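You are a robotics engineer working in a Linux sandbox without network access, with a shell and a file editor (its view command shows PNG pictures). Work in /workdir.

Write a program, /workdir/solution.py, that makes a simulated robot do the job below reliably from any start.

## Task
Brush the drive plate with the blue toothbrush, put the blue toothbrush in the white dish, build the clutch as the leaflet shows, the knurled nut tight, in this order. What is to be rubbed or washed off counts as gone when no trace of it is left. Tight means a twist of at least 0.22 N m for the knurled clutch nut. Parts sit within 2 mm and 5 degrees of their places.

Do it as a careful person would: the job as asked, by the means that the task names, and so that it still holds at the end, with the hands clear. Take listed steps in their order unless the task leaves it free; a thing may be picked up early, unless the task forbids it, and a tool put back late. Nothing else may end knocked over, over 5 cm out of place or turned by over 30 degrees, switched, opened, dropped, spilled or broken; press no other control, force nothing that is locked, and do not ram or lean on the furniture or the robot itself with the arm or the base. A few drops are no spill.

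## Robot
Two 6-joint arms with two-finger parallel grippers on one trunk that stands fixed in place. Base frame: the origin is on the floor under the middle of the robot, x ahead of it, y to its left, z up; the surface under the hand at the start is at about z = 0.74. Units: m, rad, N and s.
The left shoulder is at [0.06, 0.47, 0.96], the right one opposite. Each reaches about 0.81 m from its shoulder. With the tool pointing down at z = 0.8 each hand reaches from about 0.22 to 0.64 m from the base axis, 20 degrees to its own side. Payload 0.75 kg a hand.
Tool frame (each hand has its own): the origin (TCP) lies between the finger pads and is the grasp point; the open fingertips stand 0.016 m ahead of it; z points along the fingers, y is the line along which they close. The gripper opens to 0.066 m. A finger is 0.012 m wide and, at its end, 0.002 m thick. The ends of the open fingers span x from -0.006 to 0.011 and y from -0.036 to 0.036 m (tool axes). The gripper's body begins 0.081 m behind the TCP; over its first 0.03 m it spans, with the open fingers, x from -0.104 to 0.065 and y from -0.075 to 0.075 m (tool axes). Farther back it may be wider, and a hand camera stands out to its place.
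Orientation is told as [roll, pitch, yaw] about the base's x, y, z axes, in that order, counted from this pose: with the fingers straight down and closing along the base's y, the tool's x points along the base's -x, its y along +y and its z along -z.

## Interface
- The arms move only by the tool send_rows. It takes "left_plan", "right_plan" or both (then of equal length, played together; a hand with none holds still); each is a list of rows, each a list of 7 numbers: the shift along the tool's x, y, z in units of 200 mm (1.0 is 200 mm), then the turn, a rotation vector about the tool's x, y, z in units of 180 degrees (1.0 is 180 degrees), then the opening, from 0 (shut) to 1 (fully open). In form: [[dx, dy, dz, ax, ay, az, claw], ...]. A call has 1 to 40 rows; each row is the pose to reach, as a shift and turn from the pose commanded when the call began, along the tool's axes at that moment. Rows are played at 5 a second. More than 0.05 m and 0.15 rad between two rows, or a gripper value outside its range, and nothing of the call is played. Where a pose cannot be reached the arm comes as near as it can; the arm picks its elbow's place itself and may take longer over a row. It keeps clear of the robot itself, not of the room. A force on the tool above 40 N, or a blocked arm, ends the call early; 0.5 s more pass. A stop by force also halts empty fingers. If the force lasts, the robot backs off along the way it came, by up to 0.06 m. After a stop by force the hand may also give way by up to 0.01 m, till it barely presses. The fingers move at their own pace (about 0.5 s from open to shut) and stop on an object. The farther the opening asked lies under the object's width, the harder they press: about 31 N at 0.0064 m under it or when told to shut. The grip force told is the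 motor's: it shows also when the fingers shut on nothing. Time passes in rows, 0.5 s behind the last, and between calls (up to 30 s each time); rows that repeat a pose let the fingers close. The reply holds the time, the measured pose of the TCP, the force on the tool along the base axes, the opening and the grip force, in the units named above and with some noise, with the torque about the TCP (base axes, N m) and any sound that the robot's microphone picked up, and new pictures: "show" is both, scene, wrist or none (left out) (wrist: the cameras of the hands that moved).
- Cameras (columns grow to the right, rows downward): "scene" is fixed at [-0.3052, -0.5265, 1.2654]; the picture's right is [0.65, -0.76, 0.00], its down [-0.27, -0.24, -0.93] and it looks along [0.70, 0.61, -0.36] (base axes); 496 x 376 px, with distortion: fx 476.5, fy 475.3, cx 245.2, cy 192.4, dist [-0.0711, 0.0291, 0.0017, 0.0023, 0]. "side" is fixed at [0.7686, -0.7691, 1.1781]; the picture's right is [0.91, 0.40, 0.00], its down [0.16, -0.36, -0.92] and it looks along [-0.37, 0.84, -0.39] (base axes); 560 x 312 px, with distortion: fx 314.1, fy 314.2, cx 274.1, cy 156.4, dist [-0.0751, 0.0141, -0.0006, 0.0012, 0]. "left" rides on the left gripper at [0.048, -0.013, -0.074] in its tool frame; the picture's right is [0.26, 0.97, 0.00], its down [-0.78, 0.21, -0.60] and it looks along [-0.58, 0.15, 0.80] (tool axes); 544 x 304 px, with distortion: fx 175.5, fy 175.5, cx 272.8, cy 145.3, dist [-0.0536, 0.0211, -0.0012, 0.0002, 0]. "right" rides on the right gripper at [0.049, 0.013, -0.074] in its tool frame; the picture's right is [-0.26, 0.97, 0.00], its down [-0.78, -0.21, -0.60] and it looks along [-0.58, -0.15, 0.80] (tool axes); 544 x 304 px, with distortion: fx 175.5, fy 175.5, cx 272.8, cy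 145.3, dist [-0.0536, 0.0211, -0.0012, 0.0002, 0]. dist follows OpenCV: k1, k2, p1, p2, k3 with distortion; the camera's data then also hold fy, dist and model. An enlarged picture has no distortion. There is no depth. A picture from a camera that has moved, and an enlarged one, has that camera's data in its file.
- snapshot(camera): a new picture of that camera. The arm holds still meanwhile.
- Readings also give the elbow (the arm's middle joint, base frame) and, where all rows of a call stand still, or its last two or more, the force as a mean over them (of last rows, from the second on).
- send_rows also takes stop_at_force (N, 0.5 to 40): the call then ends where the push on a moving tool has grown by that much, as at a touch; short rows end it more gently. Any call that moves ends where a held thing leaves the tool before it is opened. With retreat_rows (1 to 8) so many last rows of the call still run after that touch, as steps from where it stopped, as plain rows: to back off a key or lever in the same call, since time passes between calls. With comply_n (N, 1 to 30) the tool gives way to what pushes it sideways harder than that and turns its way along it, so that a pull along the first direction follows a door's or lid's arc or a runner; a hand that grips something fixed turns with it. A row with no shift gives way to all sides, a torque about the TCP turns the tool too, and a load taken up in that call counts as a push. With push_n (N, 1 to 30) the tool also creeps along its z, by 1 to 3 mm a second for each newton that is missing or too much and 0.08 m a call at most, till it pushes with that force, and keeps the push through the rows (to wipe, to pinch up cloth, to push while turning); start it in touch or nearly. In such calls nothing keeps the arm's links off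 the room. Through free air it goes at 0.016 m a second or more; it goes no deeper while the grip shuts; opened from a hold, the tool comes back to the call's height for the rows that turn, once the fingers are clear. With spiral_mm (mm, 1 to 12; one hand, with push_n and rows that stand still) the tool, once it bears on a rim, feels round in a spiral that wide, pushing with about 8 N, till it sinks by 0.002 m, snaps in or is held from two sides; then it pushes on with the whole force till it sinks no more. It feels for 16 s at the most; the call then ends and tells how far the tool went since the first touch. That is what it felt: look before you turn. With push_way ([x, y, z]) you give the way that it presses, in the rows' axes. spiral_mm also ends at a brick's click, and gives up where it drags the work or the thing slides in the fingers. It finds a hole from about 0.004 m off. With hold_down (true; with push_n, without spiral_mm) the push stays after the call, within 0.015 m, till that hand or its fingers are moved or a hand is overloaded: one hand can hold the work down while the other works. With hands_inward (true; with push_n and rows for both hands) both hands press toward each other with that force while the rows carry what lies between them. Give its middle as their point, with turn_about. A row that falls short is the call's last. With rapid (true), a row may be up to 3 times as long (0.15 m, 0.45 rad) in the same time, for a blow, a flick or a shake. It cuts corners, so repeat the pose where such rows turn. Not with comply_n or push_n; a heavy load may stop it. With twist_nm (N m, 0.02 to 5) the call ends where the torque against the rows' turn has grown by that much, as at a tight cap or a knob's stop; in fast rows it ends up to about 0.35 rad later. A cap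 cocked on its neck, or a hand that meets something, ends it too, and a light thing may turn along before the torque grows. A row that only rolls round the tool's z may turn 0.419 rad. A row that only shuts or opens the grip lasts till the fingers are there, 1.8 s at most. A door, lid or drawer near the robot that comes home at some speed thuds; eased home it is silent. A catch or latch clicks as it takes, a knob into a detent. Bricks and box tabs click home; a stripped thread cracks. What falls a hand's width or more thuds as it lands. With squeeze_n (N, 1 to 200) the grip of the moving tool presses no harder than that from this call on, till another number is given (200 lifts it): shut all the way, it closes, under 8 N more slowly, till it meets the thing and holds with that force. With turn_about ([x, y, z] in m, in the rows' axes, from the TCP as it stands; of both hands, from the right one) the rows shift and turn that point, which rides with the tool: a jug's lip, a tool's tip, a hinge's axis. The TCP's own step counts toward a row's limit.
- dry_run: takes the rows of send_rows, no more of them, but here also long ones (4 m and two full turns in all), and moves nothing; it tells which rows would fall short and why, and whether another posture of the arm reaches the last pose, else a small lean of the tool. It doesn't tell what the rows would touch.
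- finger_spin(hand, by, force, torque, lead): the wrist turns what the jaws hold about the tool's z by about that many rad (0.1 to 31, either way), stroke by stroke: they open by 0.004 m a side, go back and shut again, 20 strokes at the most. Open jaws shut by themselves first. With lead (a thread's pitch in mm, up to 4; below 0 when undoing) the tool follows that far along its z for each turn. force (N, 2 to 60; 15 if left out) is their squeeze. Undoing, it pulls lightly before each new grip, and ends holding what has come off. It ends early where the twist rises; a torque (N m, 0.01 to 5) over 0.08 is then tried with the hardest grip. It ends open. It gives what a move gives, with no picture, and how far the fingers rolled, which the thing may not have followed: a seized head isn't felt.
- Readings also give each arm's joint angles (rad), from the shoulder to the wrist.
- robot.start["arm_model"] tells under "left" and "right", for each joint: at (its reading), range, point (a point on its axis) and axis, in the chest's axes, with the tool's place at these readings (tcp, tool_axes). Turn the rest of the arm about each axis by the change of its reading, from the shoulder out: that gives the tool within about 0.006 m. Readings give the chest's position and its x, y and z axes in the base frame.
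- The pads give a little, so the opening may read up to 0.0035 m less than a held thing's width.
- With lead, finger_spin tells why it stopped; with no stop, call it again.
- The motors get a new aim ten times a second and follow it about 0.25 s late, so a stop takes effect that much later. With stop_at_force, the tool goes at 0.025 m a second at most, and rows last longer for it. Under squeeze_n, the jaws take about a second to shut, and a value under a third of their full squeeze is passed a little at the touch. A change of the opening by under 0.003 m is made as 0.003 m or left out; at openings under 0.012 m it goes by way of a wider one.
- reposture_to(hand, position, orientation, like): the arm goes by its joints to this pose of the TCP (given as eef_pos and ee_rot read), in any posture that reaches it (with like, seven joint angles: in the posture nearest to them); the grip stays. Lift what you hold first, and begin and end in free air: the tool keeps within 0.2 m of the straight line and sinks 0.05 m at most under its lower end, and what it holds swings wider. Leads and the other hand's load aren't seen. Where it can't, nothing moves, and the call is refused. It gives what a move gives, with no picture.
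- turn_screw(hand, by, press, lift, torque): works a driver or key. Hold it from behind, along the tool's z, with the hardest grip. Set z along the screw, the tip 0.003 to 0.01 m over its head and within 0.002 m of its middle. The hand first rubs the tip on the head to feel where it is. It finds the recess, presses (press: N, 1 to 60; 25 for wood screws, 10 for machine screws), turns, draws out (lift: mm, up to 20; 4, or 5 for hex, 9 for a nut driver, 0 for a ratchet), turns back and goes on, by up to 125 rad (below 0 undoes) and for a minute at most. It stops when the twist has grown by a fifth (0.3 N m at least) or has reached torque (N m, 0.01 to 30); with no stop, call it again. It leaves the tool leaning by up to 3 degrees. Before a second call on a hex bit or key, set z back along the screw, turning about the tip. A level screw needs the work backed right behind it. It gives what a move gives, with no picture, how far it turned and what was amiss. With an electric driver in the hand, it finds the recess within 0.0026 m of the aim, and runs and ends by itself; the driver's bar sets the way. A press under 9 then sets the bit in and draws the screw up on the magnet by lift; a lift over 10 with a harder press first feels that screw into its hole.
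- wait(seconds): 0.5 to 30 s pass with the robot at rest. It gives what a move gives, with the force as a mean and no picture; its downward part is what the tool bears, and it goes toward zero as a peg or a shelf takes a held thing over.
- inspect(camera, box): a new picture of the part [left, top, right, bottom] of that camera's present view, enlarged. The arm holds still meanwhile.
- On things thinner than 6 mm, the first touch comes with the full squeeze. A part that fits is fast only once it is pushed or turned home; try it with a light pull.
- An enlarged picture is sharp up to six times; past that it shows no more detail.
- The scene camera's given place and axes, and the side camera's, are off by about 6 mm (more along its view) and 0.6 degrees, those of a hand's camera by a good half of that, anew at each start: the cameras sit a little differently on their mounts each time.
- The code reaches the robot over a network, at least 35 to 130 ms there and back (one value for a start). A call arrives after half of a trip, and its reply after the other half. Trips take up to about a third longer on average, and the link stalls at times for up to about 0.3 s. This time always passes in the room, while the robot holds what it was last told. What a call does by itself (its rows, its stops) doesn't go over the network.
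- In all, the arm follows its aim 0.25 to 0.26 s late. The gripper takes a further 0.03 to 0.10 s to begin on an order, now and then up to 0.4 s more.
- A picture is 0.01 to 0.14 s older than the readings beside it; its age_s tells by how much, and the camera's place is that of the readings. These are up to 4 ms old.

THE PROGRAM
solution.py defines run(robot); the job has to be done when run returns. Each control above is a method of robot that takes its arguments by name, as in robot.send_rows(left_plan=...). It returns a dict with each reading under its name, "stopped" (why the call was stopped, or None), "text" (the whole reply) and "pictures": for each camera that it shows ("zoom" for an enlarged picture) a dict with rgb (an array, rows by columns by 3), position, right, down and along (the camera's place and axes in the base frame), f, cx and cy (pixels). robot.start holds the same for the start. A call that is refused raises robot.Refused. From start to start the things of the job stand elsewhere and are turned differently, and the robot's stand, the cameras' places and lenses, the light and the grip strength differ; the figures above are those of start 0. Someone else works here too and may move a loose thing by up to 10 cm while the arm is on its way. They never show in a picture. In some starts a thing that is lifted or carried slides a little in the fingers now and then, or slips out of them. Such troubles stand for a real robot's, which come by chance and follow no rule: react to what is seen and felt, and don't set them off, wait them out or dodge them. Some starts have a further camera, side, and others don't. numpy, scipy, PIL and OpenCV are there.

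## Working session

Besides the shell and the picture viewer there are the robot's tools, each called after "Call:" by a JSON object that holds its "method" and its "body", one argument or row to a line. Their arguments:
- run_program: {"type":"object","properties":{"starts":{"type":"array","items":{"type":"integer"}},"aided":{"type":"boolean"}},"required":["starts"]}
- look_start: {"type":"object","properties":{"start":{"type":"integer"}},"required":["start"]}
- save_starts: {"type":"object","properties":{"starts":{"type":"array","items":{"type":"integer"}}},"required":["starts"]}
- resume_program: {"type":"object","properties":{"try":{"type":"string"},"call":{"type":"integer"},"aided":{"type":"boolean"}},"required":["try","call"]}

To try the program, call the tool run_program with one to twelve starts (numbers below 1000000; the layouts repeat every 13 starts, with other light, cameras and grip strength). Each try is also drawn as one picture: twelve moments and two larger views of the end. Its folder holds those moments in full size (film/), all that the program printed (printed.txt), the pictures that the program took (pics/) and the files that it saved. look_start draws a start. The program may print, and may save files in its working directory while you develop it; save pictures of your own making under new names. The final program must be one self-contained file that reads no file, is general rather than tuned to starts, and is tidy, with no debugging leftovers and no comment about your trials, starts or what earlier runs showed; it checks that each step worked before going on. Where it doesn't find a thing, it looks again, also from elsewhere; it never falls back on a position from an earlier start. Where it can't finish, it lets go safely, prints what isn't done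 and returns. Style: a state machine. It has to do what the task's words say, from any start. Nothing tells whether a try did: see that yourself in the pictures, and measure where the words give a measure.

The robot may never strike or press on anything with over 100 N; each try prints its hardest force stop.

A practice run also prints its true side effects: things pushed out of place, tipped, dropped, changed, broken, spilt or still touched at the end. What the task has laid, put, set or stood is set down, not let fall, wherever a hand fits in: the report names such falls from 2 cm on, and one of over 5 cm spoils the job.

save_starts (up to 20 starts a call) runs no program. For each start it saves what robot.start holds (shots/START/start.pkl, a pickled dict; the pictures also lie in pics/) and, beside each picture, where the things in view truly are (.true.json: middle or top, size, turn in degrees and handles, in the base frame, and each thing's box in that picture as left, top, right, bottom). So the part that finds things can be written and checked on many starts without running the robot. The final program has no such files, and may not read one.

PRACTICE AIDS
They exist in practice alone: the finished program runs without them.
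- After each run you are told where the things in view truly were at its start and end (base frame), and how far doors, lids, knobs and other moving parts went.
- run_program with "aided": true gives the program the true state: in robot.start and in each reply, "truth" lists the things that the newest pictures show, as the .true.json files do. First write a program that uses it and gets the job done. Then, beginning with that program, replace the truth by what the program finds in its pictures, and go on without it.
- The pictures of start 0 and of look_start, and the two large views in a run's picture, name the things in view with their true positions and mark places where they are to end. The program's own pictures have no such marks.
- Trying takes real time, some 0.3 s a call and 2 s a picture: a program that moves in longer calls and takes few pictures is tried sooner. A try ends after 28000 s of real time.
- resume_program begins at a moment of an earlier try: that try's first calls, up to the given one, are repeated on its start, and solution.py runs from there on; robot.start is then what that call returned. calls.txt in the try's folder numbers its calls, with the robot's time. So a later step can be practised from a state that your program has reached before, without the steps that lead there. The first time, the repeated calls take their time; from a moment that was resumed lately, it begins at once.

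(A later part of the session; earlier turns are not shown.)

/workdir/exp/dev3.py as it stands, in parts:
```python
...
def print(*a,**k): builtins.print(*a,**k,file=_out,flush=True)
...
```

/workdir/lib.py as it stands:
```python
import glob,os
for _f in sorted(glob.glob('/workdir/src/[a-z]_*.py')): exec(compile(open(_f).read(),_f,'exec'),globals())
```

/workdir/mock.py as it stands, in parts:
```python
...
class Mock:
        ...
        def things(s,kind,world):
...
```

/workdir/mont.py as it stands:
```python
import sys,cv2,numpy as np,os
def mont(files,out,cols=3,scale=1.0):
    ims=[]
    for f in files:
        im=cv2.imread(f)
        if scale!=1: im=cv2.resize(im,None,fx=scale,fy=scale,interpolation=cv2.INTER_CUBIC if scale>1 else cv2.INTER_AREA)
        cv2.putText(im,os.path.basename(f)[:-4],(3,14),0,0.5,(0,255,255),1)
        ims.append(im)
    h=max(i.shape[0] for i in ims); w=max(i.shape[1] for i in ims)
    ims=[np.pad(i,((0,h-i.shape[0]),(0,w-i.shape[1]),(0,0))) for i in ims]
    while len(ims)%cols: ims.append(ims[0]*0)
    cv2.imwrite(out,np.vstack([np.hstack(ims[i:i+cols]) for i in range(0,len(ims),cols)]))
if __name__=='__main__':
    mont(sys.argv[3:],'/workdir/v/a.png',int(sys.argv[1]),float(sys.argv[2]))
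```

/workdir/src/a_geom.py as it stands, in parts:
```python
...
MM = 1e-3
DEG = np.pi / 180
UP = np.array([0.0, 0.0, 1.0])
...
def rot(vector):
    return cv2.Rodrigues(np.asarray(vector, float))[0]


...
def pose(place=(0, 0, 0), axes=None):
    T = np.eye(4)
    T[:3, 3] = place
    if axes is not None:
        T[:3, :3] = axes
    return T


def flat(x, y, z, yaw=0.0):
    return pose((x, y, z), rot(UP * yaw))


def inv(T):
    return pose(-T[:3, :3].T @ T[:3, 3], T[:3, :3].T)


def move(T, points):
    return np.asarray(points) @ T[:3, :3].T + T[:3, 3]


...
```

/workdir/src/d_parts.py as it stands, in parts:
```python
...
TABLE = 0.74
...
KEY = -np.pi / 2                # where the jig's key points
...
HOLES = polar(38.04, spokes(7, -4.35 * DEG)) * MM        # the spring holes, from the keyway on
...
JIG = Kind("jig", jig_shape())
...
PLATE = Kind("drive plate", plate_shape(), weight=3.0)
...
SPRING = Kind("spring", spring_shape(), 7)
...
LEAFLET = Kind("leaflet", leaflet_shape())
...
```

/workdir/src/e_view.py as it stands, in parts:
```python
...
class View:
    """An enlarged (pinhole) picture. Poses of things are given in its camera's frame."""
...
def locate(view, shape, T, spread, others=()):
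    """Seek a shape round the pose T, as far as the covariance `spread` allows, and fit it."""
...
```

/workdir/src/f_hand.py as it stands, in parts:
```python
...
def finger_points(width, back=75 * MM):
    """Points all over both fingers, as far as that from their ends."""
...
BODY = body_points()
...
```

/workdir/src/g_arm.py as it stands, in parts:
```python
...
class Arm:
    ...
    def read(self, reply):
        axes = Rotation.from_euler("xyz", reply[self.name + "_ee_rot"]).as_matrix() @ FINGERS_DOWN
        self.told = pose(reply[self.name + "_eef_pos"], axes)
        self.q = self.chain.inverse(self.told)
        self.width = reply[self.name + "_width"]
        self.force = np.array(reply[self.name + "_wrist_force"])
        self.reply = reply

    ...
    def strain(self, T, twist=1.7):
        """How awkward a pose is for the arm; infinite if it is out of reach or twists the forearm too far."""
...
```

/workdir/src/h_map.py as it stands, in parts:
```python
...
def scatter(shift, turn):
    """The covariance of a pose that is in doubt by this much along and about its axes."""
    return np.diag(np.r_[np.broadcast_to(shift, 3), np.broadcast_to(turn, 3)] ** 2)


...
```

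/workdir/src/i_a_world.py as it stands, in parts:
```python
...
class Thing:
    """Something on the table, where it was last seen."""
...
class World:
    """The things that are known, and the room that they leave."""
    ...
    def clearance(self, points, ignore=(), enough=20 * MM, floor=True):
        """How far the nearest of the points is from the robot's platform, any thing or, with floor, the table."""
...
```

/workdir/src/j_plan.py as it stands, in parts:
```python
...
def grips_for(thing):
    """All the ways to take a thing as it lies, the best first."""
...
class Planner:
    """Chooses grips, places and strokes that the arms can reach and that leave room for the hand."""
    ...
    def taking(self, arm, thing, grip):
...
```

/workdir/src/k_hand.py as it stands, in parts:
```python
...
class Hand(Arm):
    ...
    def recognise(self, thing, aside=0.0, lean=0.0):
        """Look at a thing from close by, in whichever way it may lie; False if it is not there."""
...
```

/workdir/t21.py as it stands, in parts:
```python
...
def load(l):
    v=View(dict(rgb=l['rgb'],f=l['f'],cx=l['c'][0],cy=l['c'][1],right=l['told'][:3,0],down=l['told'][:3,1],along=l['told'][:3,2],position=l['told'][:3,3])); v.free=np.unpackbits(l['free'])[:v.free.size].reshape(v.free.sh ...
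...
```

```bash
cd /workdir && ls runs/049_start305/pics | wc -l; ls runs/049_start305/pics | tail -70 | grep png | tr '\n' ' '; tail -150 runs/049_start305/calls.txt | cut -c1-150 | head -150
```

```text
290
514_zoom.png 519_zoom.png 520_zoom.png 528_zoom.png 529_zoom.png 531_zoom.png 533_zoom.png 541_zoom.png 543_zoom.png 548_zoom.png 549_zoom.png 559_zoom.png 560_zoom.png 562_zoom.png 563_zoom.png 565_zoom.png 566_zoom.png 569_zoom.png 572_zoom.png 575_zoom.png 578_zoom.png 581_zoom.png 584_zoom.png 587_zoom.png 591_zoom.png 594_zoom.png 597_zoom.png 600_zoom.png 603_zoom.png 606_zoom.png 609_zoom.png 612_zoom.png 615_zoom.png 618_zoom.png 621_zoom.png 419 1062.2 s send_rows
420 1064.5 s send_rows
421 1066.9 s send_rows
422 1069.3 s send_rows
423 1071.4 s send_rows
424 1073.2 s send_rows
425 1075.2 s send_rows
426 1075.2 s inspect
427 1079.6 s send_rows
428 1079.7 s inspect
429 1082.0 s send_rows
430 1084.3 s send_rows
431 1086.7 s send_rows
432 1089.0 s send_rows
433 1089.1 s inspect
434 1089.3 s inspect
435 1091.8 s send_rows
436 1094.2 s send_rows
437 1096.6 s send_rows
438 1098.9 s send_rows
439 1101.1 s send_rows
440 1102.0 s send_rows
441 1103.4 s send_rows
442 1105.3 s send_rows
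443 1105.4 s inspect
444 1105.7 s inspect
445 1109.6 s send_rows
446 1109.6 s inspect
447 1111.2 s send_rows
448 1111.2 s inspect
449 1113.9 s send_rows
450 1116.3 s send_rows
451 1118.6 s send_rows
452 1121.0 s send_rows
453 1123.2 s send_rows
454 1125.5 s send_rows
455 1127.9 s send_rows
456 1129.6 s send_rows
457 1131.6 s send_rows
458 1131.7 s inspect
459 1136.5 s send_rows
460 1136.5 s inspect
461 1138.8 s send_rows
462 1141.2 s send_rows
463 1143.6 s send_rows
464 1146.0 s send_rows
465 1146.0 s inspect
466 1146.2 s inspect
467 1148.7 s send_rows
468 1151.1 s send_rows
469 1153.5 s send_rows
470 1155.6 s send_rows
471 1156.6 s send_rows
472 1158.0 s send_rows
473 1160.1 s send_rows
474 1160.2 s inspect
475 1160.3 s inspect
476 1165.4 s send_rows
477 1165.5 s inspect
478 1169.9 s send_rows
479 1169.9 s inspect
480 1172.6 s send_rows
481 1175.0 s send_rows
482 1177.3 s send_rows
483 1179.5 s send_rows
484 1181.2 s send_rows
485 1183.2 s send_rows
486 1183.3 s inspect
487 1187.3 s send_rows
488 1187.3 s inspect
489 1189.6 s send_rows
490 1192.0 s send_rows
491 1194.3 s send_rows
492 1196.7 s send_rows
493 1196.8 s inspect
494 1196.9 s inspect
495 1199.4 s send_rows
496 1201.8 s send_rows
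497 1204.2 s send_rows
498 1206.5 s send_rows
499 1208.7 s send_rows
500 1209.6 s send_rows
501 1210.6 s send_rows
502 1212.0 s send_rows
503 1213.9 s send_rows
504 1214.0 s inspect
505 1214.2 s inspect
506 1216.7 s send_rows
507 1216.7 s inspect
508 1216.9 s inspect
509 1219.8 s send_rows
510 1219.8 s inspect
511 1220.1 s inspect
512 1221.8 s send_rows
513 1224.8 s send_rows
514 1224.8 s inspect
515 1226.7 s send_rows
516 1228.4 s send_rows
517 1228.5 s inspect
518 1230.4 s send_rows
519 1232.0 s send_rows
520 1232.1 s inspect
521 1233.5 s send_rows
522 1234.9 s send_rows
523 1235.0 s inspect
524 1236.9 s send_rows
525 1238.5 s send_rows
526 1238.5 s inspect
527 1240.2 s send_rows
528 1241.8 s send_rows
529 1241.9 s inspect
530 1243.6 s send_rows
531 1245.2 s send_rows
532 1245.2 s inspect
533 1246.9 s send_rows
534 1248.5 s send_rows
535 1248.6 s inspect
536 1250.3 s send_rows
537 1251.6 s send_rows
538 1251.7 s inspect
539 1253.4 s send_rows
540 1254.9 s send_rows
541 1255.0 s inspect
542 1256.7 s send_rows
543 1258.3 s send_rows
544 1258.3 s inspect
545 1260.0 s send_rows
546 1261.6 s send_rows
547 1261.6 s inspect
548 1263.1 s send_rows
549 1264.5 s send_rows
550 1264.5 s inspect
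551 1266.2 s send_rows
552 1267.8 s send_rows
553 1267.9 s inspect
554 1269.5 s send_rows
555 1271.1 s send_rows
556 1271.2 s inspect
557 1272.9 s send_rows
558 1274.5 s send_rows
559 1274.5 s inspect
560 1276.2 s send_rows
561 1277.8 s send_rows
562 1277.9 s inspect
563 1279.6 s send_rows
564 1281.1 s send_rows
565 1281.2 s inspect
566 1283.1 s send_rows
567 1291.7 s send_rows
568 1295.4 s send_rows
```

```bash
cd /workdir && P=runs/049_start305/pics; ls $P | grep png | sed -n '108,122p' | tr '\n' ' '; F=$(ls $P/*.png | awk -F/ '{n=substr($4,1,3)+0; if(n>=480 && n<=521) print}'); echo $F; python3 mont.py 3 1 $F
```

```text
499_zoom.png 501_zoom.png 512_zoom.png 514_zoom.png 519_zoom.png 520_zoom.png 528_zoom.png 529_zoom.png 531_zoom.png 533_zoom.png 541_zoom.png 543_zoom.png 548_zoom.png 549_zoom.png 559_zoom.png runs/049_start305/pics/481_zoom.png runs/049_start305/pics/486_zoom.png runs/049_start305/pics/487_zoom.png runs/049_start305/pics/496_zoom.png runs/049_start305/pics/497_zoom.png runs/049_start305/pics/499_zoom.png runs/049_start305/pics/501_zoom.png runs/049_start305/pics/512_zoom.png runs/049_start305/pics/514_zoom.png runs/049_start305/pics/519_zoom.png runs/049_start305/pics/520_zoom.png
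```

View /workdir/v/a.png

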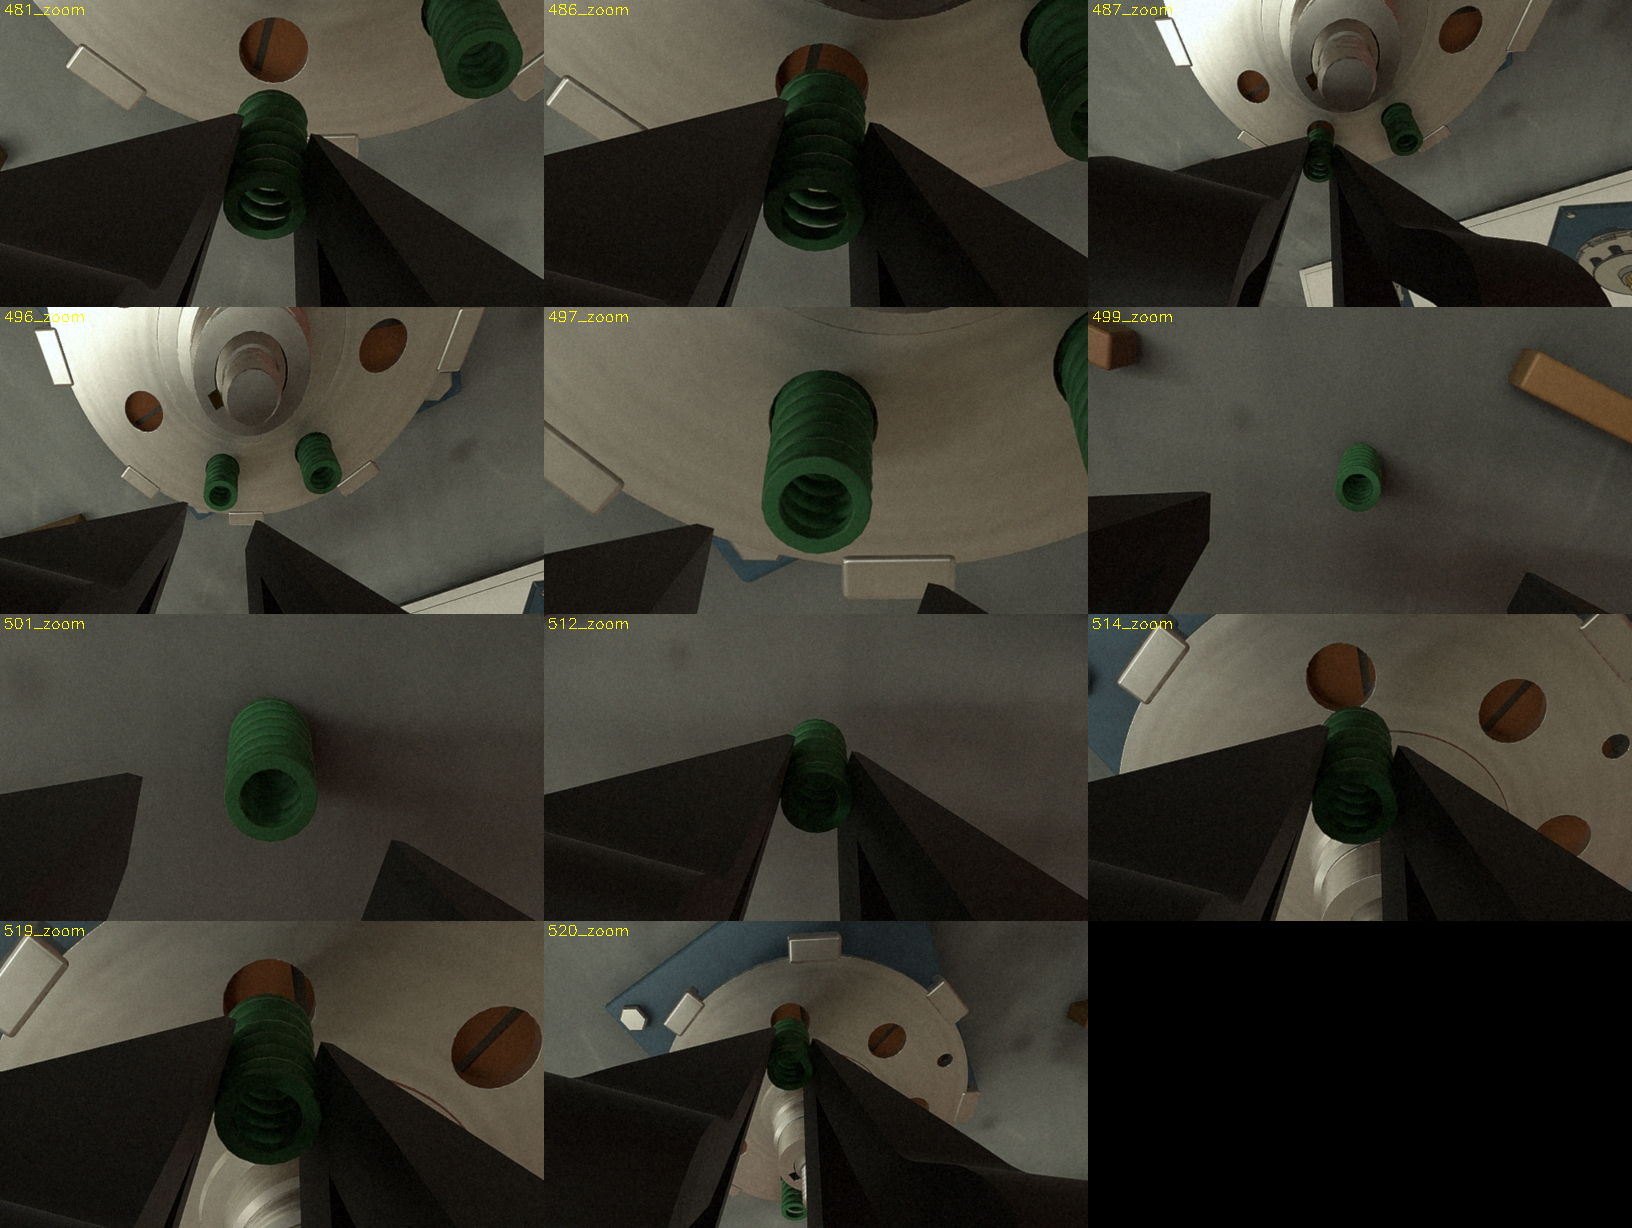

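```bash
cd /workdir && P=runs/049_start305/pics; F=$(ls $P/*.png | awk -F/ '{n=substr($4,1,3)+0; if(n>=519 && n<=572) print}'); echo $F; python3 mont.py 3 1 $F
```

```text
runs/049_start305/pics/519_zoom.png runs/049_start305/pics/520_zoom.png runs/049_start305/pics/528_zoom.png runs/049_start305/pics/529_zoom.png runs/049_start305/pics/531_zoom.png runs/049_start305/pics/533_zoom.png runs/049_start305/pics/541_zoom.png runs/049_start305/pics/543_zoom.png runs/049_start305/pics/548_zoom.png runs/049_start305/pics/549_zoom.png runs/049_start305/pics/559_zoom.png runs/049_start305/pics/560_zoom.png runs/049_start305/pics/562_zoom.png runs/049_start305/pics/563_zoom.png runs/049_start305/pics/565_zoom.png runs/049_start305/pics/566_zoom.png runs/049_start305/pics/569_zoom.png runs/049_start305/pics/572_zoom.png
```

View /workdir/v/a.png

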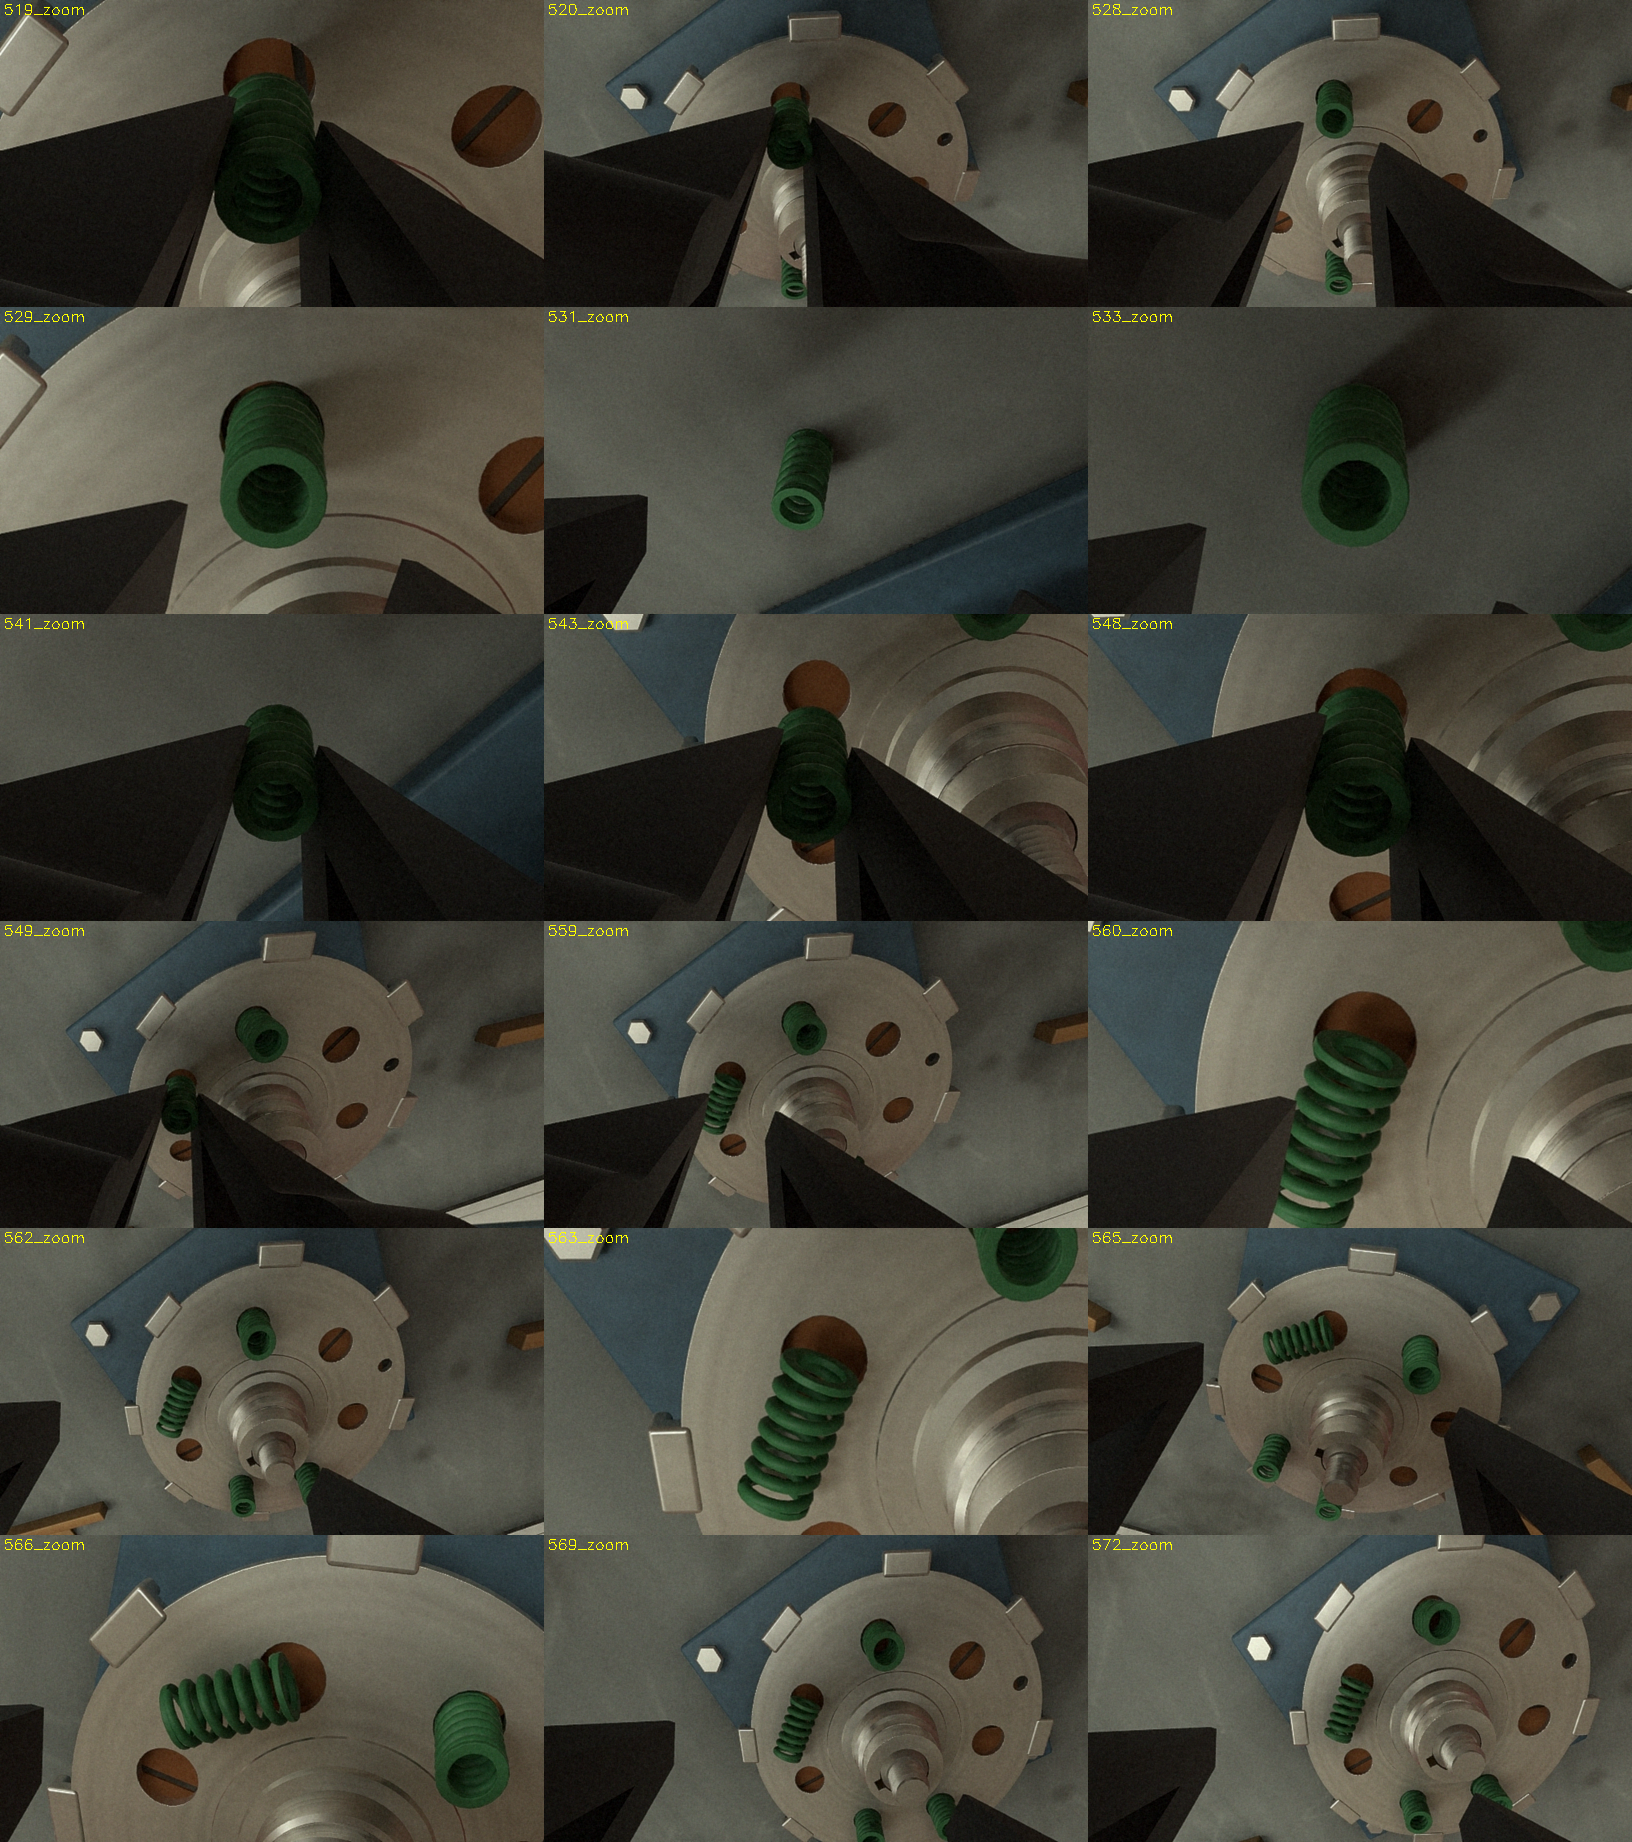

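```bash
cd /workdir && cat src/e_view.py | sed -n 1,183p; cat runs/049_start305/pics/569_zoom.json; cat t45.py | head -30
```

```text
# ----------------------------------------------------------------------------- pictures

class View:
    """An enlarged (pinhole) picture. Poses of things are given in its camera's frame."""

    def __init__(self, picture):
        self.rgb = picture["rgb"]
        self.f, self.centre = picture["f"], np.array([picture["cx"], picture["cy"]])
        axes = np.column_stack([picture["right"], picture["down"], picture["along"]])
        self.told = pose(picture["position"], Rotation.from_matrix(axes).as_matrix())
        self.size = np.array(self.rgb.shape[1::-1])
        self.smooth = cv2.GaussianBlur(np.sqrt(self.rgb.astype(np.float32) + 4) * 8, (0, 0), 0.7)
        self.free = np.ones(self.rgb.shape[:2], np.uint8)
        self._slopes = {}

    def pixels(self, points):
        return self.centre + self.f * points[..., :2] / np.maximum(points[..., 2:], 1e-4)

    def rays(self, pixels):
        pixels = np.asarray(pixels, float)
        return np.concatenate([(pixels - self.centre) / self.f, np.ones_like(pixels[..., :1])], -1)

    def open_at(self, pixels, border=3):
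        inside = np.all((pixels > border) & (pixels < self.size - 1 - border), -1)
        index = np.clip(np.round(pixels), 0, self.size - 1).astype(int)
        return inside & (self.free[index[..., 1], index[..., 0]] > 0)

    def sample(self, pixels, image=None):
        pixels = pixels.astype(np.float32)
        return cv2.remap(self.smooth if image is None else image, pixels[..., 0], pixels[..., 1],
                         cv2.INTER_LINEAR, borderMode=cv2.BORDER_REPLICATE)

    def outline(self, shape, T, others=()):
        """The visible edge points of a shape: points, pixels, normals, weights, plain sides."""
        points, tangents, weight, plain = shape.edges(inv(T)[:3, 3])
        points, tangents = move(T, points), tangents @ T[:3, :3].T
        pixels = self.pixels(points)
        along = self.pixels(points + 1e-4 * tangents) - pixels
        seen = np.linalg.norm(along, axis=1) * points[:, 2] / (self.f * 1e-4)
        weight = weight * self.open_at(pixels) * np.minimum(1, 1.5 * seen) * (points[:, 2] > 0.02)
        for other, place in others:
            back = inv(place)
            weight = weight * ~other.hides(move(back, points), back[:3, 3], 0.4 * MM)
        return points, pixels, unit(along)[:, ::-1] * [-1, 1], weight, plain

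    def edges_across(self, pixels, normals, plain, reach):
        """Offsets along the normals at which the picture has an edge, and their strengths."""
        offsets = np.arange(-reach - 6.5, reach + 6.6, 0.5)
        tangents = normals[:, ::-1] * [1, -1]
        line = pixels[:, None] + offsets[:, None] * normals[:, None]
        profile = sum(self.sample(line + side * tangents[:, None]) for side in (-2, -1, 0, 1, 2)) / 5
        slope = np.linalg.norm(profile[:, 3:] - profile[:, :-3], axis=2) / 1.5
        before, here, after = slope[:, 10:-12], slope[:, 11:-11], slope[:, 12:-10]
        peak = (here > before) & (here >= after)
        fine = 0.25 * (before - after) / np.minimum(before - 2 * here + after, -1e-6)
        mean = cv2.blur(slope, (7, 1))
        beside = np.where(plain[:, None] > 0, mean[:, 19:-3], mean[:, 3:-19]) * np.abs(plain[:, None])
        return (offsets[12:-13] + 0.25 + np.clip(fine, -0.3, 0.3),
                peak * here ** 2 / (here ** 2 + EDGE_SLOPE ** 2 + (5 * beside) ** 2))

    def slopes(self, blur):
        """For each of eight directions, how strongly an edge runs across it near each pixel."""
        if blur not in self._slopes:
            image = cv2.GaussianBlur(self.smooth, (0, 0), 0.7)
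            gx, gy = (cv2.Sobel(image, cv2.CV_32F, *d) / 8 for d in ((1, 0), (0, 1)))
            total = np.sum(gx * gx + gy * gy, 2)
            maps = []
            for angle in np.arange(8) * np.pi / 8:
                across = np.sum((gx * np.cos(angle) + gy * np.sin(angle)) ** 2, 2)
                strength = (2 * across - total).clip(0) / (total + EDGE_SLOPE ** 2)
                strength = np.where(self.free > 0, strength, 0.15).astype(np.float32)
                maps.append(cv2.GaussianBlur(strength, (0, 0), blur)
                            - 0.6 * cv2.GaussianBlur(strength, (0, 0), 4 * blur + 4))
            self._slopes[blur] = np.pad(maps, ((0, 0), (BORDER, BORDER), (BORDER, BORDER)))
        return self._slopes[blur]

    def match(self, shape, T, reach, others=(), blur=1.0, step=1):
        """The best score of the shape's outline within reach pixels, and the pose there."""
        _, pixels, normals, weight, _ = self.outline(shape, T, others)
        use = np.flatnonzero(weight > 0)[::step]
        if len(use) < 6:
            return -1.0, T
        reach, maps, score = min(int(reach), BORDER), self.slopes(blur), 0.0
        bins = np.round(np.arctan2(normals[:, 1], normals[:, 0]) * 8 / np.pi).astype(int) % 8
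        for (u, v), k, w in zip(np.round(pixels[use]).astype(int) + BORDER, bins[use], weight[use].tolist()):
            score += w * maps[k, v - reach:v + reach + 1:step, u - reach:u + reach + 1:step]
        v, u = np.unravel_index(np.argmax(score), score.shape)
        middle = np.average(pixels[use], 0, weight[use])
        old, new = unit(self.rays(middle)), unit(self.rays(middle + [u * step - reach, v * step - reach]))
        return float(score[v, u] * step / weight.sum()), pose(axes=rot(np.cross(old, new))) @ T


EDGE_SLOPE = 3.0
BORDER = 160                # the farthest that an outline is sought, in pixels


class Fit:
    """A fitted pose, with the share of the outline found and the information it carries."""

    def __init__(self, T, share, count, information):
        self.T, self.share, self.count, self.information = T, share, count, information


def refine(shape, T, sights, spread, reach=6.0, anchor=None):
    """Fit the pose T of a shape to its edges in one or more pictures.

    sights: (view, pose of T's frame in that camera, [(hiding shape, pose in T's frame)]).
    spread: how far the pose may lie from the anchor, along and about the shape's own axes.
    """
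    anchor = T if anchor is None else anchor
    prior = np.diag(1 / np.square(spread)) if np.ndim(spread) == 1 else np.linalg.inv(spread)
    widths = [w for w in (reach / 2, reach / 3) if w > 1.6] + [1.6, 1.0, 0.7]
    share = count = 0.0
    information = np.zeros((6, 6))
    for width in widths:
        found = []
        for view, frame, others in sights:
            placed = frame @ T
            points, pixels, normals, weight, plain = view.outline(
                shape, placed, [(s, frame @ P) for s, P in others])
            use = weight > 0
            if not use.any():
                continue
            points, normals = points[use], normals[use]
            push = np.c_[normals, -np.sum(normals * points[:, :2], 1) / points[:, 2]]
            push = (push * view.f / points[:, 2:]) @ placed[:3, :3]
            jacobian = np.c_[push, np.cross(move(inv(placed), points), push)]
            found.append((jacobian, weight[use],
                          *view.edges_across(pixels[use], normals, plain[use], np.ceil(2.5 * width))))
        if not found:
            return Fit(T, 0.0, 0.0, information)
        jacobian, weight, offsets, strength = (np.concatenate(part) for part in zip(*found))
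        step, away = np.zeros(6), step_of(inv(anchor) @ T)
        for _ in range(6):
            miss = offsets - (jacobian @ step)[:, None]
            belief = strength * np.exp(-0.5 * (miss / width) ** 2)
            total = belief.sum(1)
            trust = weight * total / (total + 0.15) / (2 * width) ** 2
            target = np.sum(belief * offsets, 1) / (total + 1e-9)
            information = jacobian.T @ (jacobian * trust[:, None])
            step = np.linalg.solve(information + prior, jacobian.T @ (trust * target) - prior @ away)
        T = T @ nudge(step)
        near = np.max(strength * (np.abs(miss) < 1.0), 1) > 0.3
        count = float(weight @ near)
        share = count / weight.sum()
    return Fit(T, share, count, information)


def locate(view, shape, T, spread, others=()):
    """Seek a shape round the pose T, as far as the covariance `spread` allows, and fit it."""
    doubt = np.sqrt(np.diag(spread))
    reach = min(110, 3 + 3 * doubt[:2].max() * view.f / T[2, 3])
    span = min(3 * doubt[5], shape.period / 2)
    # The outline grows and shrinks with its depth, so it is tried at depths two pixels apart.
    deeper = spread[:3, :3] @ T[2, :3]
    depth = np.sqrt(deeper @ T[2, :3])
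    stride = 2 * T[2, 3] ** 2 / (view.f * np.linalg.norm(shape.rows[:, :2], axis=1).mean())
    count = min(4, int(2 * depth / stride))
    starts = [T @ pose(k * stride * deeper / depth ** 2) for k in range(-count, count + 1)]

    def turned(P, span, step):
        turns = np.linspace(-span, span, 1 + 2 * int(np.ceil(span / step - 0.5))) if span > step / 2 else [0.0]
        return [P @ flat(0, 0, 0, turn) for turn in turns]

    def unturned(P):
        return P @ flat(0, 0, 0, -yaw_of(inv(T) @ P))

    def best(poses, reach):
        return max((view.match(shape, P, reach, others, 1.2) for P in poses), key=lambda found: found[0])[1]

    def fitted(P):
        anchor = T @ flat(0, 0, 0, yaw_of(inv(T) @ P) if span > 10 * DEG else 0)
        return refine(shape, P, [(view, np.eye(4), others)], spread, 6, anchor)

    found = best([P for start in starts for P in turned(start, span, max(span / 4, 4 * DEG))], reach)
    if span <= 10 * DEG:
        return fitted(found)
    fit = fitted(best(turned(unturned(found), span, 2.5 * DEG), 5))
    again = fitted(best(turned(fit.T, min(2 * span, shape.period / 2, 30 * DEG), 1.5 * DEG), 1))
    fit = max(fit, again, key=lambda fit: fit.share)
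    twins = [fitted(fit.T @ flat(0, 0, 0, turn)) for turn in shape.twins if abs(wrap(turn)) < span]
    return max([fit] + twins, key=lambda fit: fit.share)
{"position": [0.3933, 0.1206, 0.9579], "right": [0.4561, 0.8899, 0.0079], "down": [0.6925, -0.3606, 0.6249], "along": [0.5589, -0.2795, -0.7808], "f": 402.1, "cx": 278.8, "cy": 316.9, "age_s": 0.02}# hunt on logged survey pictures
from t32 import *
from t21 import load
class H(Hand):
    def __init__(s,l,jig): s.world=World(); s.world.things=[Thing(JIG,flat(*jig,TABLE))]; s.held=None; s.l=l; s.calibration=s; s.errors=np.zeros(17)
    def doubt(s,*a): return scatter(1*MM,.3*DEG)
    def camera(s,v): return s.l['cam']
    def view(s,*a): return True
    def picture(s,*a): return load(s.l)
    def bearing(s,p): return 0
def tr(l,name):
    t=l['truth']; t=t if isinstance(t,list) else t['things']; return [x for x in t if x['name']==name]
def centre(l,v):
    r=l['cam'][:3,:3]@v.rays(v.size/2); return l['cam'][:3,3]+r*(TABLE-l['cam'][2,3])/r[2]
if __name__=='__main__':
    D=pickle.load(open('runs/042_start98/log.pkl','rb'))['log']
    for i in range(40,56):
        l=D[i]; v=load(l); h=H(l,(.516,.123)); kind=FRICTION; cam=l['cam']; p=np.array([.429,.145,.767]); t=time.time()
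        px=v.pixels(move(inv(cam),p))
        if not v.open_at(px): continue
        place=np.array([.508,.128,0])
        ms=[v.match(kind.shape,inv(cam)@T,110,blur=2.0,step=2) for height in np.arange(4,80,14)*MM for T,_ in Thing(kind,flat(*place[:2],TABLE+height)).postures(0.,.8)]
        ms.sort(key=lambda m:-m[0]); d=[length(v.pixels(T[:3,3])-px) for _,T in ms]; k=next((k for k in range(len(d)) if d[k]<8),None)
        print(i,px.round(),'top %.2f'%ms[0][0],((cam@ms[0][1])[:3,3]*1e3).round(),'first true',k,k is not None and '%.2f'%ms[k][0],'%.1fs'%(time.time()-t))
```

```bash
cd /workdir && cat > t50.py <<'E'
# lying spring on the plate in 049_start305
import json,pickle,sys,time
exec(open('lib.py').read())
np.set_printoptions(precision=2,suppress=True,linewidth=170)
from mock import Mock
def view_of(n):
    p=json.load(open(f'runs/049_start305/pics/{n}_zoom.json')); p['rgb']=cv2.imread(f'runs/049_start305/pics/{n}_zoom.png')[:,:,::-1].copy(); return View(p)
def world305():
    w=World(); jig=Thing(JIG,flat(.47,.12,TABLE)); pl=Thing(PLATE,jig.T@flat(0,0,52.4*MM,KEY),TABLE+52.4*MM); pl.fitted=True
    w.things=[jig,pl,Thing(LEAFLET,flat(.66,.12,TABLE)@pose(axes=rot([0,.436,0])))]
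    for k in (1,2,5):
        s=Thing(SPRING,flat(*move(pl.T,HOLES[k])[:2],TABLE+55.4*MM),TABLE+55.4*MM); s.fitted=True; w.things.append(s)
    w.ground=np.array([[.25,-.45],[.7,-.45],[.7,.55],[.25,.55]])
    return w,pl
class H(Hand):
    def doubt(s,*a): return scatter(1*MM,.3*DEG)
    def camera(s,v): return s.cam
    def view(s,*a): return True
    def picture(s,*a): return s.v
def hand305(n):
    w,pl=world305(); h=H(Mock(6),'left',w); h.calibration=h; v=view_of(n)
    fit=locate(v,PLATE.shape,inv(v.told)@pl.T,scatter(10*MM,np.array([2,2,4])*DEG)); fit=locate(v,PLATE.shape,fit.T,scatter(2*MM,np.array([1,1,2])*DEG))
    h.v,h.cam=v,pl.T@inv(fit.T); return w,pl,h,fit
if __name__=='__main__':
  for n in (562,565,569,572,575):
    w,pl,h,fit=hand305(n)
    s=Thing(SPRING,flat(*move(pl.T,HOLES[6])[:2],TABLE+55.4*MM),None); w.things.append(s)
    ok=h.recognise(s); print(n,'plate %.2f'%fit.share,ok,(s.middle-UP*TABLE)*1e3,'axis',s.T[:3,2],s.level)
    P=Planner(w)
    for g in grips_for(s)[:5]:
        T=s.T@g.T; print('   strain %.1f'%h.strain(T),'fingers %.1f'%(1e3*w.clearance(move(T,finger_points(g.opening))+UP*.5*MM,[s],4*MM)),'body %.1f'%(1e3*w.clearance(move(T,BODY))),'cost %.1f'%P.taking(h,s,g))
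E
time python3 t50.py
```

```text
562 plate 0.73 True [445.45  89.79  59.68] axis [-0.61  0.77  0.16] None
   strain inf fingers -1.9 body 20.0 cost inf
   strain inf fingers -1.9 body 20.0 cost inf
   strain inf fingers -1.7 body 20.0 cost inf
   strain inf fingers -1.9 body 20.0 cost inf
   strain inf fingers -1.5 body 20.0 cost inf
565 plate 0.64 False [438.55  98.61  66.45] axis [0. 0. 1.] None
   strain 0.1 fingers 4.0 body 20.0 cost 0.1
   strain 0.1 fingers 4.0 body 20.0 cost 0.1
   strain 0.2 fingers 4.0 body 20.0 cost 0.2
   strain 0.2 fingers 4.0 body 20.0 cost 0.3
   strain 0.3 fingers 4.0 body 20.0 cost 0.4
569 plate 0.73 True [446.2   88.74  59.41] axis [-0.61  0.79 -0.06] None
   strain inf fingers -1.8 body 20.0 cost inf
   strain inf fingers -2.2 body 20.0 cost inf
   strain inf fingers -2.0 body 20.0 cost inf
   strain inf fingers -1.9 body 20.0 cost inf
   strain inf fingers -2.0 body 20.0 cost inf
572 plate 0.74 True [444.58  90.31  64.01] axis [-0.61  0.79  0.02] None
   strain inf fingers -0.6 body 20.0 cost inf
   strain inf fingers -0.4 body 20.0 cost inf
   strain inf fingers -0.5 body 20.0 cost inf
   strain inf fingers -0.9 body 20.0 cost inf
   strain inf fingers -1.0 body 20.0 cost inf
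575 plate 0.74 False [438.55  98.61  66.45] axis [0. 0. 1.] None
   strain 0.1 fingers 4.0 body 20.0 cost 0.1
   strain 0.1 fingers 4.0 body 20.0 cost 0.1
   strain 0.2 fingers 4.0 body 20.0 cost 0.2
   strain 0.2 fingers 4.0 body 20.0 cost 0.3
   strain 0.3 fingers 4.0 body 20.0 cost 0.4
real	0m4.087s
user	0m3.920s
sys	0m0.248s
```

```bash
cd /workdir && cat ed.py; cat src/a_geom.py | sed -n 1,94p; cat exp/drop.py | head -60; grep -h "settle" runs/048_start*/out.txt | awk '{print}' | head -70
```

```text
import re
def sub(f,a,b,n=1):
    s=open('src/'+f).read(); assert s.count(a)>=1,(f,a); assert n!=1 or s.count(a)==1,(f,a,s.count(a)); open('src/'+f,'w').write(s.replace(a,b))
def between(f,a,b,new):
    s=open('src/'+f).read(); i=s.index(a); j=s.index(b,i+1) if b else len(s); open('src/'+f,'w').write(s[:i]+new+s[j:])
"""Brush the drive plate, put the toothbrush in its dish and build the clutch.

The hands' cameras find the things by fitting their known shapes to the pictures, and the same
fits correct the arms' readings. The right hand brushes and the left hand builds. The class Job,
at the end of this file, is the state machine.
"""

from functools import cache
from itertools import product

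import cv2
import numpy as np
from scipy.spatial import cKDTree
from scipy.spatial.transform import Rotation

MM = 1e-3
DEG = np.pi / 180
UP = np.array([0.0, 0.0, 1.0])
FINGERS_DOWN = np.diag([-1.0, 1.0, -1.0])


# ----------------------------------------------------------------------------- poses

def rot(vector):
    return cv2.Rodrigues(np.asarray(vector, float))[0]


def rotvec(matrix):
    return Rotation.from_matrix(matrix[:3, :3]).as_rotvec()


def pose(place=(0, 0, 0), axes=None):
    T = np.eye(4)
    T[:3, 3] = place
    if axes is not None:
        T[:3, :3] = axes
    return T


def flat(x, y, z, yaw=0.0):
    return pose((x, y, z), rot(UP * yaw))


def inv(T):
    return pose(-T[:3, :3].T @ T[:3, 3], T[:3, :3].T)


def move(T, points):
    return np.asarray(points) @ T[:3, :3].T + T[:3, 3]


def shifted(T, shift):
    return pose(T[:3, 3] + shift, T[:3, :3])


def nudge(step):
    """The pose that shifts by step[:3] and turns by step[3:]."""
    return pose(step[:3], rot(step[3:]))


def step_of(T):
    return np.r_[T[:3, 3], rotvec(T)]


def carry(T):
    """The matrix that takes a small step from the frame T to the frame that T is given in."""
    R = T[:3, :3]
    return np.block([[R, np.cross(T[:3, 3], R.T).T], [np.zeros((3, 3)), R]])


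def yaw_of(T):
    return np.arctan2(T[1, 0], T[0, 0])


def tilt_of(T):
    return np.arccos(np.clip(abs(T[2, 2]), 0, 1))


def wrap(angle, period=2 * np.pi):
    return (angle + period / 2) % period - period / 2


def unit(v):
    return v / np.maximum(np.linalg.norm(v, axis=-1, keepdims=True), 1e-12)


def polar(radius, angle, z=0.0):
    radius, angle, z = np.broadcast_arrays(radius, angle, z)
    return np.stack([radius * np.cos(angle), radius * np.sin(angle), z], -1)


def length(v):
    return float(np.linalg.norm(v))

# ---- injected drops, no brushing
import os
RNG=np.random.default_rng(int.from_bytes(os.urandom(4),'little'))
DROPS={FRICTION:[.4,1],STEEL:[.4,1],PLATE:[.5,1],SPRING:[.45,3],COVER:[.7,1],NUT:[.9,1],BRUSH:[0,0]}
SKIP_BRUSH=True
def _send_rows(s,**k):
    if getattr(s,'opening',None):
        plan=k.get('left_plan') or k['right_plan']
        for row in plan[-3:]: row[6]=s.opening
        s.opening=None
    return s.r.send_rows(**k)
Spy.send_rows=_send_rows
PlainHand=Hand
class Hand(PlainHand):
    fuse=None
    def burden(s,w):
        super().burden(w); s.fuse=None
        if s.held and DROPS[s.held.kind][1]>0 and RNG.random()<DROPS[s.held.kind][0]: s.fuse=int(RNG.integers(4,62))
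    def send(s,route,learn=None,**o):
        if s.held and s.fuse is not None and len(route)>3:
            if s.fuse<len(route)-1:
                part=list(route[:max(4,s.fuse+3)]); kind=s.held.kind; s.fuse=None; DROPS[kind][1]-=1
                if len(part)>30: super().send(part[:-8]); part=part[-8:]
                s.robot.opening=(s.width+6*MM)/OPENING; super().send(part); s.grip(0); print('  DROP',kind.name,sys._getframe(1).f_code.co_name,np.round(((s.tool@inv(s.grasp))[:3,3]-UP*TABLE)*1e3),'w%.1f'%(s.width*1e3))
                s.width=s.width*(not hasattr(s.robot.r,"truth")); return s.width>.5*s.hold.width
            s.fuse-=len(route)
        return super().send(route,learn,**o)
if SKIP_BRUSH: Dev.brush=lambda s:s.begin(s.build)
  settle [ 0.4  0.2 -0.9] [ 0.5 -1.3 -0.6] w30.1
  settle [0.2 0.3 0.5] [-8.1  5.   4. ] w10.2
  settle [-1.1  0.4  0.5] [-4.1  2.3  4.3] w10.2
  settle [-0.5  0.6  0.9] [-3.6  2.8  3.9] w10.2
  settle [ 0.5 -0.6  0.5] [-9.5  5.8  2.2] w10.2
  settle [ 0.9 -0.1  0.8] [-7.5  6.8  2.2] w10.2
  settle [0.4 0.2 1. ] [-10.3   6.3   3.8] w9.9
  settle [ 0.9 -0.5  1. ] [-6.3  2.9  3.3] w10.2
  settle [-0.3  0.5 -0.7] [-5.9  4.5  2.9] w38.1
  settle [ 0.   0.1 -1. ] [-0.3  0.4  1.8] w32.6
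  settle [0.4 0.1 0.2] [-0.1  0.4 -0.1] w30.2
  settle [0.3 1.4 0.6] [-6.9  3.9  4.3] w10.3
  settle [ 0.6 -0.3  0.4] [-3.   1.1  4.9] w10.3
  settle [-0.  -0.   0.7] [-7.8  6.3  4.1] w10.3
  settle [ 0. -0.  1.] [-1.6  0.5  8.2] w10.3
  settle [ 0.5 -0.   0.6] [ 0.2 -0.6  6.6] w10.3
  settle [ 0.6 -0.3  0.5] [-4.   3.9  3.6] w10.3
  settle [0.5 0.6 0.5] [-7.6  6.3  3.6] w10.3
  settle [-0.2  0.5 -0.6] [-6.4  4.9  2.4] w41.0
  settle [-0.4  0.3 -0.6] [-3.1  2.6  4.2] w32.6
  settle [ 0.2  0.4 -0.5] [ 2.4 -1.   2.9] w30.3
  settle [ 0.6 -0.6  0.6] [ 0.2 -0.5  4.8] w10.2
  settle [ 0.5 -0.6  0.6] [ 1.8 -0.2  8.9] w10.2
  settle [-0.1  0.3  0.5] [-0.9  1.4  8.9] w10.2
  settle [-0.4  0.4  0.6] [-0.6  1.3  9.1] w10.2
  settle [ 0.2 -0.7  0.7] [ 2.5 -1.8  3.8] w10.3
  settle [-0.2 -0.6  0.2] [ 4.  -1.  11.5] w10.2
  settle [0.5 0.  0.4] [-2.9  1.1  7.4] w10.2
  settle [-0.1 -0.1  0.2] [-2.6  1.9  5.3] w37.9
  settle [-0.2 -0.5 -0.1] [-0.9 -0.5  5. ] w32.7
  settle [ 0.4 -0.  -0.1] [ 1.3  0.4 -0.7] w30.4
  settle [1.3 0.2 0.6] [-0.4 -0.6  6.4] w10.2
  settle [ 0.7 -0.8  0.9] [-7.7  6.8  4.1] w10.2
  settle [-0.7  0.1  0.6] [-5.8  5.5  3.1] w10.6
  settle [ 0.7 -0.1  0.4] [1.  0.  9.3] w10.2
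  settle [ 0.1 -0.3  0.5] [-6.4  4.2  2.4] w10.2
  settle [-0.2  0.3  0.5] [ 1.3 -0.1  7.9] w10.2
  settle [ 1.1 -0.7  0.5] [-1.1  0.2  7.8] w10.2
  settle [ 0.  -0.1 -0.2] [-5.1  4.7  1.9] w38.1
  settle [ 0.4  0.4 -0.4] [-3.5  4.1  1.4] w32.6
```

```bash
cd /workdir && cat > t51.py <<'E'
import pickle,glob,collections,re
C=collections.Counter()
for f in sorted(glob.glob('runs/0[34]*/log.pkl')):
    try: M=pickle.load(open(f,'rb'))['moves']
    except Exception as e: continue
    k=0; peck=0; row=[]
    for m in M:
        if m.get('held')=='spring' and m.get('by')=='settle': k+=1
        elif m.get('held')=='spring' and m.get('by')=='enter': peck+=1
        elif k: C[(min(peck,4),k)]+=1; row.append((peck,k)); k=0; peck=0
    if any(k>1 or p>2 for p,k in row): print(f,row)
print(sorted(C.items()))
E
timeout 300 python3 t51.py; grep -h -A3 "peck" runs/04[0-8]*/out.txt | grep -E "peck" | grep -E "w(9|10)\." | sed 's/\[ */[/' | awk -F'[][]' '{split($2,a," "); print a[3]}' | sort -n | awk '{v[NR]=$1} END{for(i=0;i<=20;i++) printf "%s ", v[int(1+i*(NR-1)/20)]; print NR}'
```

```text
runs/031_start40/log.pkl [(2, 1), (1, 1), (1, 1), (12, 1), (4, 1)]
runs/032_start53/log.pkl [(2, 1), (7, 1), (2, 1), (1, 1), (1, 1)]
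runs/032_start61/log.pkl [(2, 1), (3, 1), (2, 1), (1, 1), (1, 1), (1, 1), (2, 1)]
runs/034_start67/log.pkl [(1, 1), (4, 1), (1, 1), (1, 1), (1, 1), (1, 1), (2, 1)]
runs/036_start88/log.pkl [(1, 1), (2, 1), (1, 1), (1, 1), (1, 1), (3, 1), (1, 1)]
runs/040_start81/log.pkl [(3, 1), (1, 1), (2, 1), (1, 1), (2, 1), (3, 1), (1, 1)]
runs/041_start79/log.pkl [(1, 1), (1, 1), (8, 1), (2, 1), (2, 1), (1, 1), (1, 1)]
runs/041_start86/log.pkl [(2, 1), (3, 1), (1, 1), (1, 1), (2, 1), (3, 1), (3, 1)]
runs/041_start87/log.pkl [(1, 1), (1, 1), (1, 1), (2, 1), (1, 1), (3, 1), (1, 1)]
runs/048_start79/log.pkl [(2, 1), (1, 1), (1, 1), (2, 1), (3, 1), (2, 1), (1, 1)]
runs/048_start81/log.pkl [(2, 1), (1, 1), (3, 1), (1, 1), (1, 1), (2, 1), (2, 1)]
[((1, 1), 111), ((2, 1), 38), ((3, 1), 10), ((4, 1), 5)]
-4.4 -4. -3.9 -3.8 -3.7 -3.7 -3.6 -3.6 -3.5 -3.5 -3.4 -3.3 -3.1 -2.1 -1.3 -1. -0.7 -0.4 -0.3 -0.2 0.1 135
```

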